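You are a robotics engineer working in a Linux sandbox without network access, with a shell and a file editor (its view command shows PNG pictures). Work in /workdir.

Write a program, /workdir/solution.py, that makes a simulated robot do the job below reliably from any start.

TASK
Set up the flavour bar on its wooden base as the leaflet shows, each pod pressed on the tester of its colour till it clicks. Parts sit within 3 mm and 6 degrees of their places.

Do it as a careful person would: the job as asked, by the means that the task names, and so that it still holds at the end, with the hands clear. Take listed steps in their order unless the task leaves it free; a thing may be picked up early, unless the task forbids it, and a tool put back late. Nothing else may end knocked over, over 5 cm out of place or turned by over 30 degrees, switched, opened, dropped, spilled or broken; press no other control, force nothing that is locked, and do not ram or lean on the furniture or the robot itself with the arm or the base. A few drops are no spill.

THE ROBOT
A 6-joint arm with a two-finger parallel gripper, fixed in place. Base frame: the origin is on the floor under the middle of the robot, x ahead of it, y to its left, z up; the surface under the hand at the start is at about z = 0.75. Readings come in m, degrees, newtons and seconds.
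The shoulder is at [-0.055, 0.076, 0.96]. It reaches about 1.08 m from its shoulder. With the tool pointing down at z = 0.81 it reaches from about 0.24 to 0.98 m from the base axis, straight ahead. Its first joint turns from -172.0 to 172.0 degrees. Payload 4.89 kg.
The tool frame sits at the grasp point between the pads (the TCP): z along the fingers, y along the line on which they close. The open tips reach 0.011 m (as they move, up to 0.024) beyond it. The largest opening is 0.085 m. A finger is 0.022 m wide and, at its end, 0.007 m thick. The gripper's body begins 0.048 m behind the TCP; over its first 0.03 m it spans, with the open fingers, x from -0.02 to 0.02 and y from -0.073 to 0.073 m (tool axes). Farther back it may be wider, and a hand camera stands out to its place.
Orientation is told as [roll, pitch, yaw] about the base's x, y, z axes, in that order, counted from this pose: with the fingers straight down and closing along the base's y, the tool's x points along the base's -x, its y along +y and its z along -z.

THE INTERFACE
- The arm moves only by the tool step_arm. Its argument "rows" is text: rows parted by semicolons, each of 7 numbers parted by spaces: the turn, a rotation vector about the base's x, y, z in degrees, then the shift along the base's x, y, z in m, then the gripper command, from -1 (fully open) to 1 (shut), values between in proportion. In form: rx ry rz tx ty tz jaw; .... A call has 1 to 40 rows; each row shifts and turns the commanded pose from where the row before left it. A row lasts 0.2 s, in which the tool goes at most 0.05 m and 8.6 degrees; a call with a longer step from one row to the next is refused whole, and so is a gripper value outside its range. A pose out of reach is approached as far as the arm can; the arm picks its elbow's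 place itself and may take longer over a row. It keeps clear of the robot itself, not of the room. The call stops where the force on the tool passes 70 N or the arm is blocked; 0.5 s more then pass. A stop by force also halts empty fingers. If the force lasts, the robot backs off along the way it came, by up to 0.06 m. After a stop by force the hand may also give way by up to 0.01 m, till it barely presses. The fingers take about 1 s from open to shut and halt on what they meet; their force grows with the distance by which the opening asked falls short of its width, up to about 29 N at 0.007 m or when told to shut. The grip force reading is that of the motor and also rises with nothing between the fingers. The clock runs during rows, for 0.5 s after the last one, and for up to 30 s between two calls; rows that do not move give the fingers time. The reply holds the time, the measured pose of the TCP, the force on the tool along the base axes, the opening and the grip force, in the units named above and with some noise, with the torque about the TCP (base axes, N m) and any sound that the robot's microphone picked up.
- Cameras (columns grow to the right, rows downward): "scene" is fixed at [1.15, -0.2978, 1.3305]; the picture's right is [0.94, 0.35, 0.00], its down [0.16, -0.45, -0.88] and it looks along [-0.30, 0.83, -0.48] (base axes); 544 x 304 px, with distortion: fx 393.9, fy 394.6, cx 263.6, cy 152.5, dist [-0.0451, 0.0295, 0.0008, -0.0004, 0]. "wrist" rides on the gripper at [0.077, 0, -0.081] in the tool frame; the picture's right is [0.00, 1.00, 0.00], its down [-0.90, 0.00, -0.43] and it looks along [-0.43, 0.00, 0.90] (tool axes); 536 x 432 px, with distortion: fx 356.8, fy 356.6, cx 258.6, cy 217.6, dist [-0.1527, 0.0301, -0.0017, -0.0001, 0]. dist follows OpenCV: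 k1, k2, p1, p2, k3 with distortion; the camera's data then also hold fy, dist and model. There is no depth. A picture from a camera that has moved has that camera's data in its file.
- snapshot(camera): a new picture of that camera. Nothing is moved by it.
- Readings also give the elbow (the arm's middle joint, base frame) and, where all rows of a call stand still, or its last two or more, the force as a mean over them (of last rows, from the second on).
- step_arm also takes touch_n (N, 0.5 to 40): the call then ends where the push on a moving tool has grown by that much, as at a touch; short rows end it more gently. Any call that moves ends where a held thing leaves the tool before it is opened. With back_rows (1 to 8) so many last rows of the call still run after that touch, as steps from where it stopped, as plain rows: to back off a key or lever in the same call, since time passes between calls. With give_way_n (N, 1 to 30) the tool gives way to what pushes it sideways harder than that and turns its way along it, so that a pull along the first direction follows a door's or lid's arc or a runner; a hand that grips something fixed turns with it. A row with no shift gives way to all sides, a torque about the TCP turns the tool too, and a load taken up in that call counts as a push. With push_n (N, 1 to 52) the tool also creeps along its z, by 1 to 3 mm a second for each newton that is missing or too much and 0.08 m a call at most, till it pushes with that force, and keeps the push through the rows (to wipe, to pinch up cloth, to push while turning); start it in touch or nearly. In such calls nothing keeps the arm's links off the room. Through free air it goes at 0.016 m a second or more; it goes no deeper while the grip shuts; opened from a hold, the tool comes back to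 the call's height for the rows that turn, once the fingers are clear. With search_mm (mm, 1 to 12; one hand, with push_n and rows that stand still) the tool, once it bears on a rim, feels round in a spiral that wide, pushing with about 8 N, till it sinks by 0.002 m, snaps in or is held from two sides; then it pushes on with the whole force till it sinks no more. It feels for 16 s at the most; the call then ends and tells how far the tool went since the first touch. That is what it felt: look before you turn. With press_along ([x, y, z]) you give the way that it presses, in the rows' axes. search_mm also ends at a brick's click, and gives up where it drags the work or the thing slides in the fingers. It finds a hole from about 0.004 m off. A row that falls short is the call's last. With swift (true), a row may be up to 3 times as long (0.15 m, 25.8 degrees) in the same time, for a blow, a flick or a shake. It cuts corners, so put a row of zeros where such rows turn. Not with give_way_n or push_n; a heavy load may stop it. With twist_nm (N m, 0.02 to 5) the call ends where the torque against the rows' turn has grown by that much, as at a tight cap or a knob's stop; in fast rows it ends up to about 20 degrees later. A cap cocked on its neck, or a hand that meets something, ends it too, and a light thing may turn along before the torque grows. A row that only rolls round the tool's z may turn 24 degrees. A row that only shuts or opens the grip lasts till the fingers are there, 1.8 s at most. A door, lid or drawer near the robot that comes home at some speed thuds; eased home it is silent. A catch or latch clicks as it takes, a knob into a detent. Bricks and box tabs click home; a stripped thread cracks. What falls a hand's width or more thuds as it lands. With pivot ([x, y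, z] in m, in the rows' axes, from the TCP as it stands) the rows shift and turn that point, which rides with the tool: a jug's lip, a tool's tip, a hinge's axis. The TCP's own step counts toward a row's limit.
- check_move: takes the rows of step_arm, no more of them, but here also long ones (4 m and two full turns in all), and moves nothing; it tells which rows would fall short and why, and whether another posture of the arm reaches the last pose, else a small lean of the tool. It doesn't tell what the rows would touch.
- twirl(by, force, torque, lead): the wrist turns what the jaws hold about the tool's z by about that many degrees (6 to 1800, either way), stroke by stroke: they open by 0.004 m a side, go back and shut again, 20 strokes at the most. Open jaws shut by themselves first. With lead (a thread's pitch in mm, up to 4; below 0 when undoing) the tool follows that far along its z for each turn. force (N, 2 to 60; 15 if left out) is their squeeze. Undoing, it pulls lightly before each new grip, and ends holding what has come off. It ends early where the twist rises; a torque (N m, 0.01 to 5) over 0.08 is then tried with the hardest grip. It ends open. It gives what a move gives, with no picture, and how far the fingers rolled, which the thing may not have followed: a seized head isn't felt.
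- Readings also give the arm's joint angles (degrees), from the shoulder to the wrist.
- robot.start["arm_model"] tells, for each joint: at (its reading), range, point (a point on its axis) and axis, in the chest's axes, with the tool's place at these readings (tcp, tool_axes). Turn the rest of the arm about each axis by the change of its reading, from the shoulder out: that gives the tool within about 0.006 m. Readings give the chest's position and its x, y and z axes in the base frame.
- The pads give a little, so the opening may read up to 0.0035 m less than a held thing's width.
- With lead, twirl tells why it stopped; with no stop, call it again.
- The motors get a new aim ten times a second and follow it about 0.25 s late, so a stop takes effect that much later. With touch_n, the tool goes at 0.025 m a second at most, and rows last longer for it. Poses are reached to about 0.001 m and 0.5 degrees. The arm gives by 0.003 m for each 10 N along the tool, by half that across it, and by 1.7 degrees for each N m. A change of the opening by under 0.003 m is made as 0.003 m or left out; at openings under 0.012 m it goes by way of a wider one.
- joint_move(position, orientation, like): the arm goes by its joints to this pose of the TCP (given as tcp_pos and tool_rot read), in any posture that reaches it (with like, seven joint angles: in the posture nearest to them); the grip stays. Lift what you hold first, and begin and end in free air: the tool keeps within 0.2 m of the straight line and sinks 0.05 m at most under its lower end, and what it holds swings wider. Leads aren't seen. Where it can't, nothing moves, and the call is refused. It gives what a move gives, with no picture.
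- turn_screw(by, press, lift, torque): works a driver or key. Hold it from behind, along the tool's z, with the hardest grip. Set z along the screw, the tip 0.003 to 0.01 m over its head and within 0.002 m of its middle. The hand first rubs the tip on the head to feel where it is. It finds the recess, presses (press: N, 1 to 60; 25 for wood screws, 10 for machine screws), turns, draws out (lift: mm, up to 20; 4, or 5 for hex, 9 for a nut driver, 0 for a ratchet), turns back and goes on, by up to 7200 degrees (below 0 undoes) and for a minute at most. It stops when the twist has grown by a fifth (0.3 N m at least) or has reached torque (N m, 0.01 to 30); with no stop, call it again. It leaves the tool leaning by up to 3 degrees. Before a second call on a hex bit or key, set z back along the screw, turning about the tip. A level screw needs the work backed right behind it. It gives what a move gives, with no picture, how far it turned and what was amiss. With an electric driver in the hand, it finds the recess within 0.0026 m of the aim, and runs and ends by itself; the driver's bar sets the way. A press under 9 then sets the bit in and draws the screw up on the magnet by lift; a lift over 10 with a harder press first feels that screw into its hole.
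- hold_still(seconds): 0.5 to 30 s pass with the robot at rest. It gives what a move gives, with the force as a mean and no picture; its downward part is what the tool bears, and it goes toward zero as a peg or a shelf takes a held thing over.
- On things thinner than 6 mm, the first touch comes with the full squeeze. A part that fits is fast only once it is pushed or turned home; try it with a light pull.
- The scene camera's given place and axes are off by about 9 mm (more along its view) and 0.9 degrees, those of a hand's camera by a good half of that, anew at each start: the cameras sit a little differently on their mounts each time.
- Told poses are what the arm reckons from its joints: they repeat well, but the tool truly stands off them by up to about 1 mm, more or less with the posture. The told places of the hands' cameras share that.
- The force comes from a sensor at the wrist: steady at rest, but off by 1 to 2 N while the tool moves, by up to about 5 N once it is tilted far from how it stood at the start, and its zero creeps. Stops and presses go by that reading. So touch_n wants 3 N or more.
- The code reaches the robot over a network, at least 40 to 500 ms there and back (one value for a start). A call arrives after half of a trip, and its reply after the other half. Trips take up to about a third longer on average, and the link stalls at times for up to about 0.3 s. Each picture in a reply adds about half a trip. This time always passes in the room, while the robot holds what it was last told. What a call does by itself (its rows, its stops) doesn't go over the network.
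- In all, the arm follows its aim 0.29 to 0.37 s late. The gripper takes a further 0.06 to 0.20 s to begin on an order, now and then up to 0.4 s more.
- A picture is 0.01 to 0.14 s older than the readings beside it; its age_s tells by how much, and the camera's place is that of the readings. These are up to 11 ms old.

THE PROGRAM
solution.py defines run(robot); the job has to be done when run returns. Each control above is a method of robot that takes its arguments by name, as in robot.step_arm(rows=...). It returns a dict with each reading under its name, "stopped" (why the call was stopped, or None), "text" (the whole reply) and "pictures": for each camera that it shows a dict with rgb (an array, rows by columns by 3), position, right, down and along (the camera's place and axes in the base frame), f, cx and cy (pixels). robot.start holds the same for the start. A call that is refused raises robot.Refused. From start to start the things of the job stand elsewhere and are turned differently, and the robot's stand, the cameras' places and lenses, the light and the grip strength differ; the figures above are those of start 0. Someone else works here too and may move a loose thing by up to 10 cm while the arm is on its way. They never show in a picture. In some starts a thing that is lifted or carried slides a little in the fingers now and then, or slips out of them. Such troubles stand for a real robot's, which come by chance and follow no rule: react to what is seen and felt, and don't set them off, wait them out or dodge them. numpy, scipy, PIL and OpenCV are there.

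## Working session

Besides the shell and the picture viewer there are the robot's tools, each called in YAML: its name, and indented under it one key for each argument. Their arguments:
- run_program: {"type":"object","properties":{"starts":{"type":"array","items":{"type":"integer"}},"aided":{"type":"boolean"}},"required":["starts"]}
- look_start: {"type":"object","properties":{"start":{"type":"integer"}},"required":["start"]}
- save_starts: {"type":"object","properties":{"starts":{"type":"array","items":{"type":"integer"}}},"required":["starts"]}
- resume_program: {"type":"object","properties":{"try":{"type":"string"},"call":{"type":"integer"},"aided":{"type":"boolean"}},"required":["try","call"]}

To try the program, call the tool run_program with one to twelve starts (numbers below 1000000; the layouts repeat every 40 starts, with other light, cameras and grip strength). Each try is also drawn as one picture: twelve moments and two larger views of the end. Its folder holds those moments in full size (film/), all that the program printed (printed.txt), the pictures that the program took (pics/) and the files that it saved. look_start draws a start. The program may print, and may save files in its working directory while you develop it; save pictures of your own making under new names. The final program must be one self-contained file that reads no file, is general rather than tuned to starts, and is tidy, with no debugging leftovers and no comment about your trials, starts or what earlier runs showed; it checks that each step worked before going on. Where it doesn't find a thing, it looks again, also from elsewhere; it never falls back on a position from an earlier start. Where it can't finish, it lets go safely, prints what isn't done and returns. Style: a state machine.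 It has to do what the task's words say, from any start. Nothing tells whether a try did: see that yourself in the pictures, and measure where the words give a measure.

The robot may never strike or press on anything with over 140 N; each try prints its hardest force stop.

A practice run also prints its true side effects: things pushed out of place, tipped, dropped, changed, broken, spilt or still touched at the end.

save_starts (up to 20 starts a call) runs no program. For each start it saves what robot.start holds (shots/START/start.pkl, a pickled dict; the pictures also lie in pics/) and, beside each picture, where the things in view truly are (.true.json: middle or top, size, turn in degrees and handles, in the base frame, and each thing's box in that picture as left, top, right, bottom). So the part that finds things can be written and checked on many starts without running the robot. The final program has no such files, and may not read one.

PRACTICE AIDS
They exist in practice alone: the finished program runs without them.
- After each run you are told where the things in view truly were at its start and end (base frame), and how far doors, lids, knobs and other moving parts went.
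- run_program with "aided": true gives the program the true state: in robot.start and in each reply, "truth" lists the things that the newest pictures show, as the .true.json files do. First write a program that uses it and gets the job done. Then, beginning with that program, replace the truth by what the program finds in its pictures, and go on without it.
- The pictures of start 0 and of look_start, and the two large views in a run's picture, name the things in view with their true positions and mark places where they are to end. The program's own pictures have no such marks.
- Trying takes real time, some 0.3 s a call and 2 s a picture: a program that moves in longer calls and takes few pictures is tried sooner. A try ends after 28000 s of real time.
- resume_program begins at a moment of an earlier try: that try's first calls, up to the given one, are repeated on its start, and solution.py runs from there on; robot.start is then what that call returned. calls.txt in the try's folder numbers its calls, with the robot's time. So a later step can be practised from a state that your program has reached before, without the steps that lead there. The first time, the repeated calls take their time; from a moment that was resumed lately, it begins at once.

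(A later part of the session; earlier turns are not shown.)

View /workdir/v/s96.png

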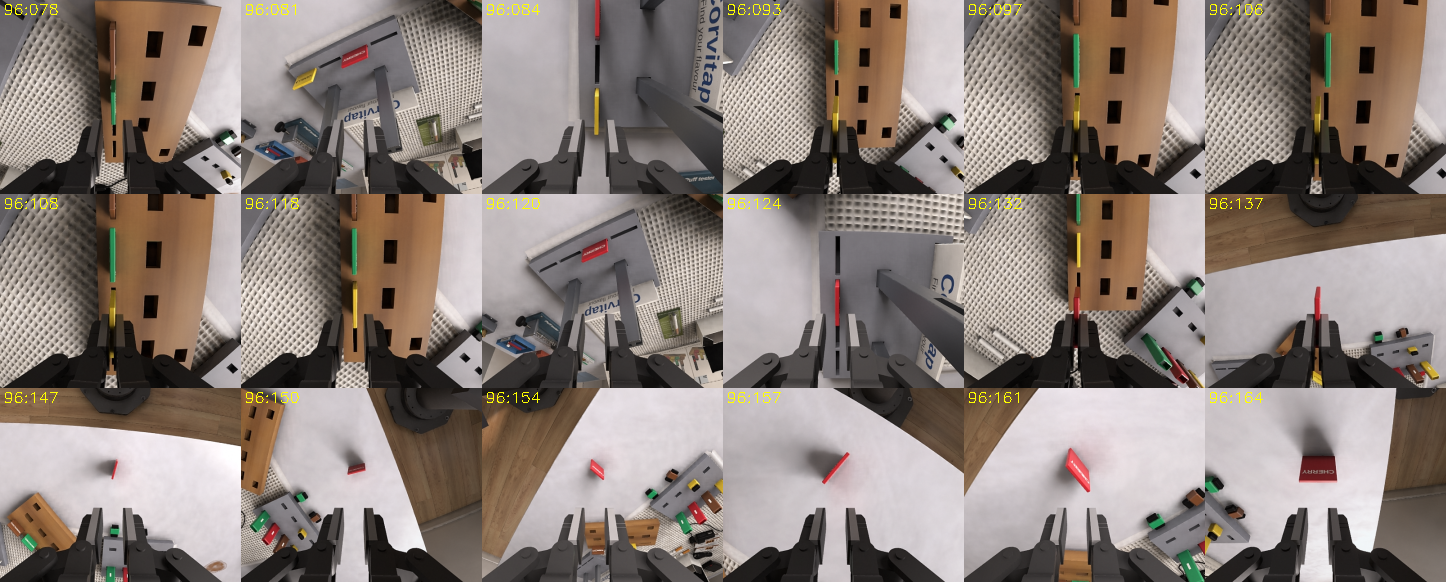

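View /workdir/v/s101.png

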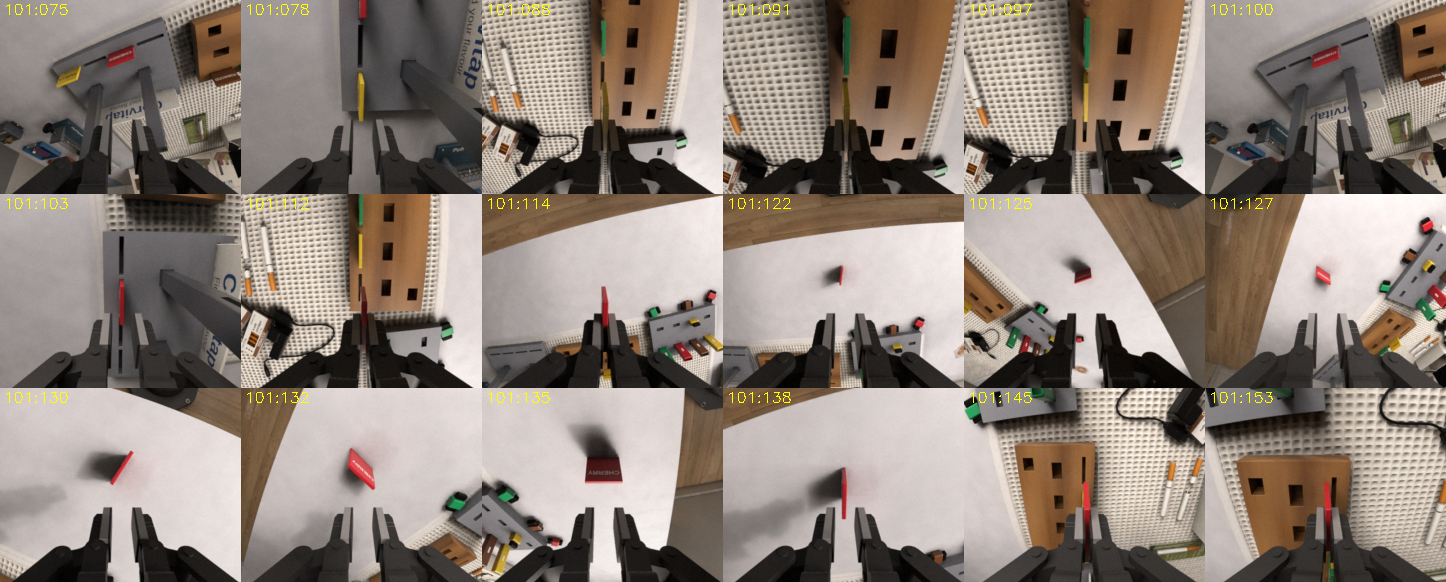

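View /workdir/runs/034_start99/film.png

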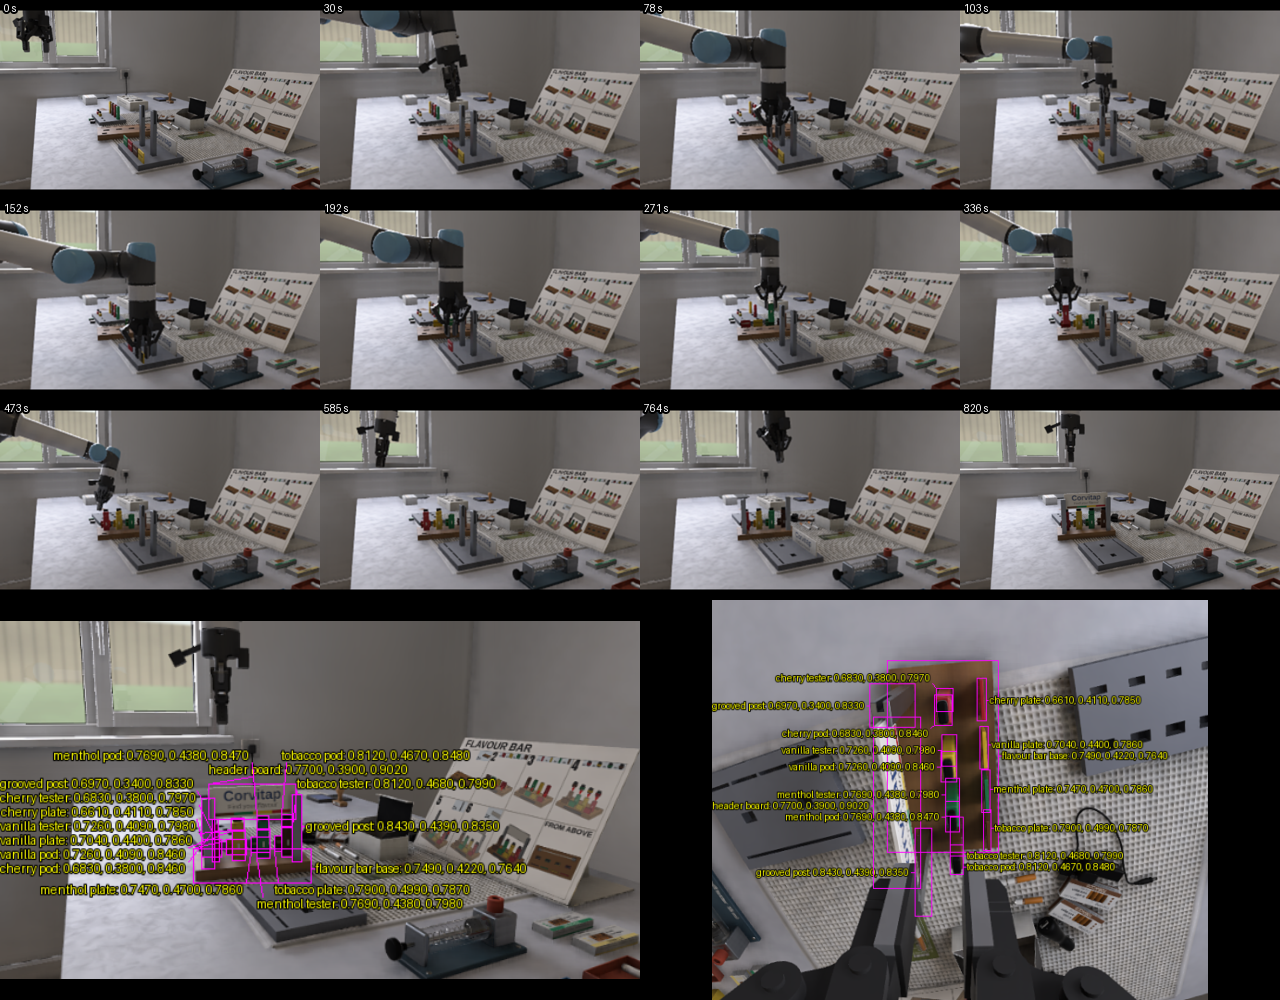

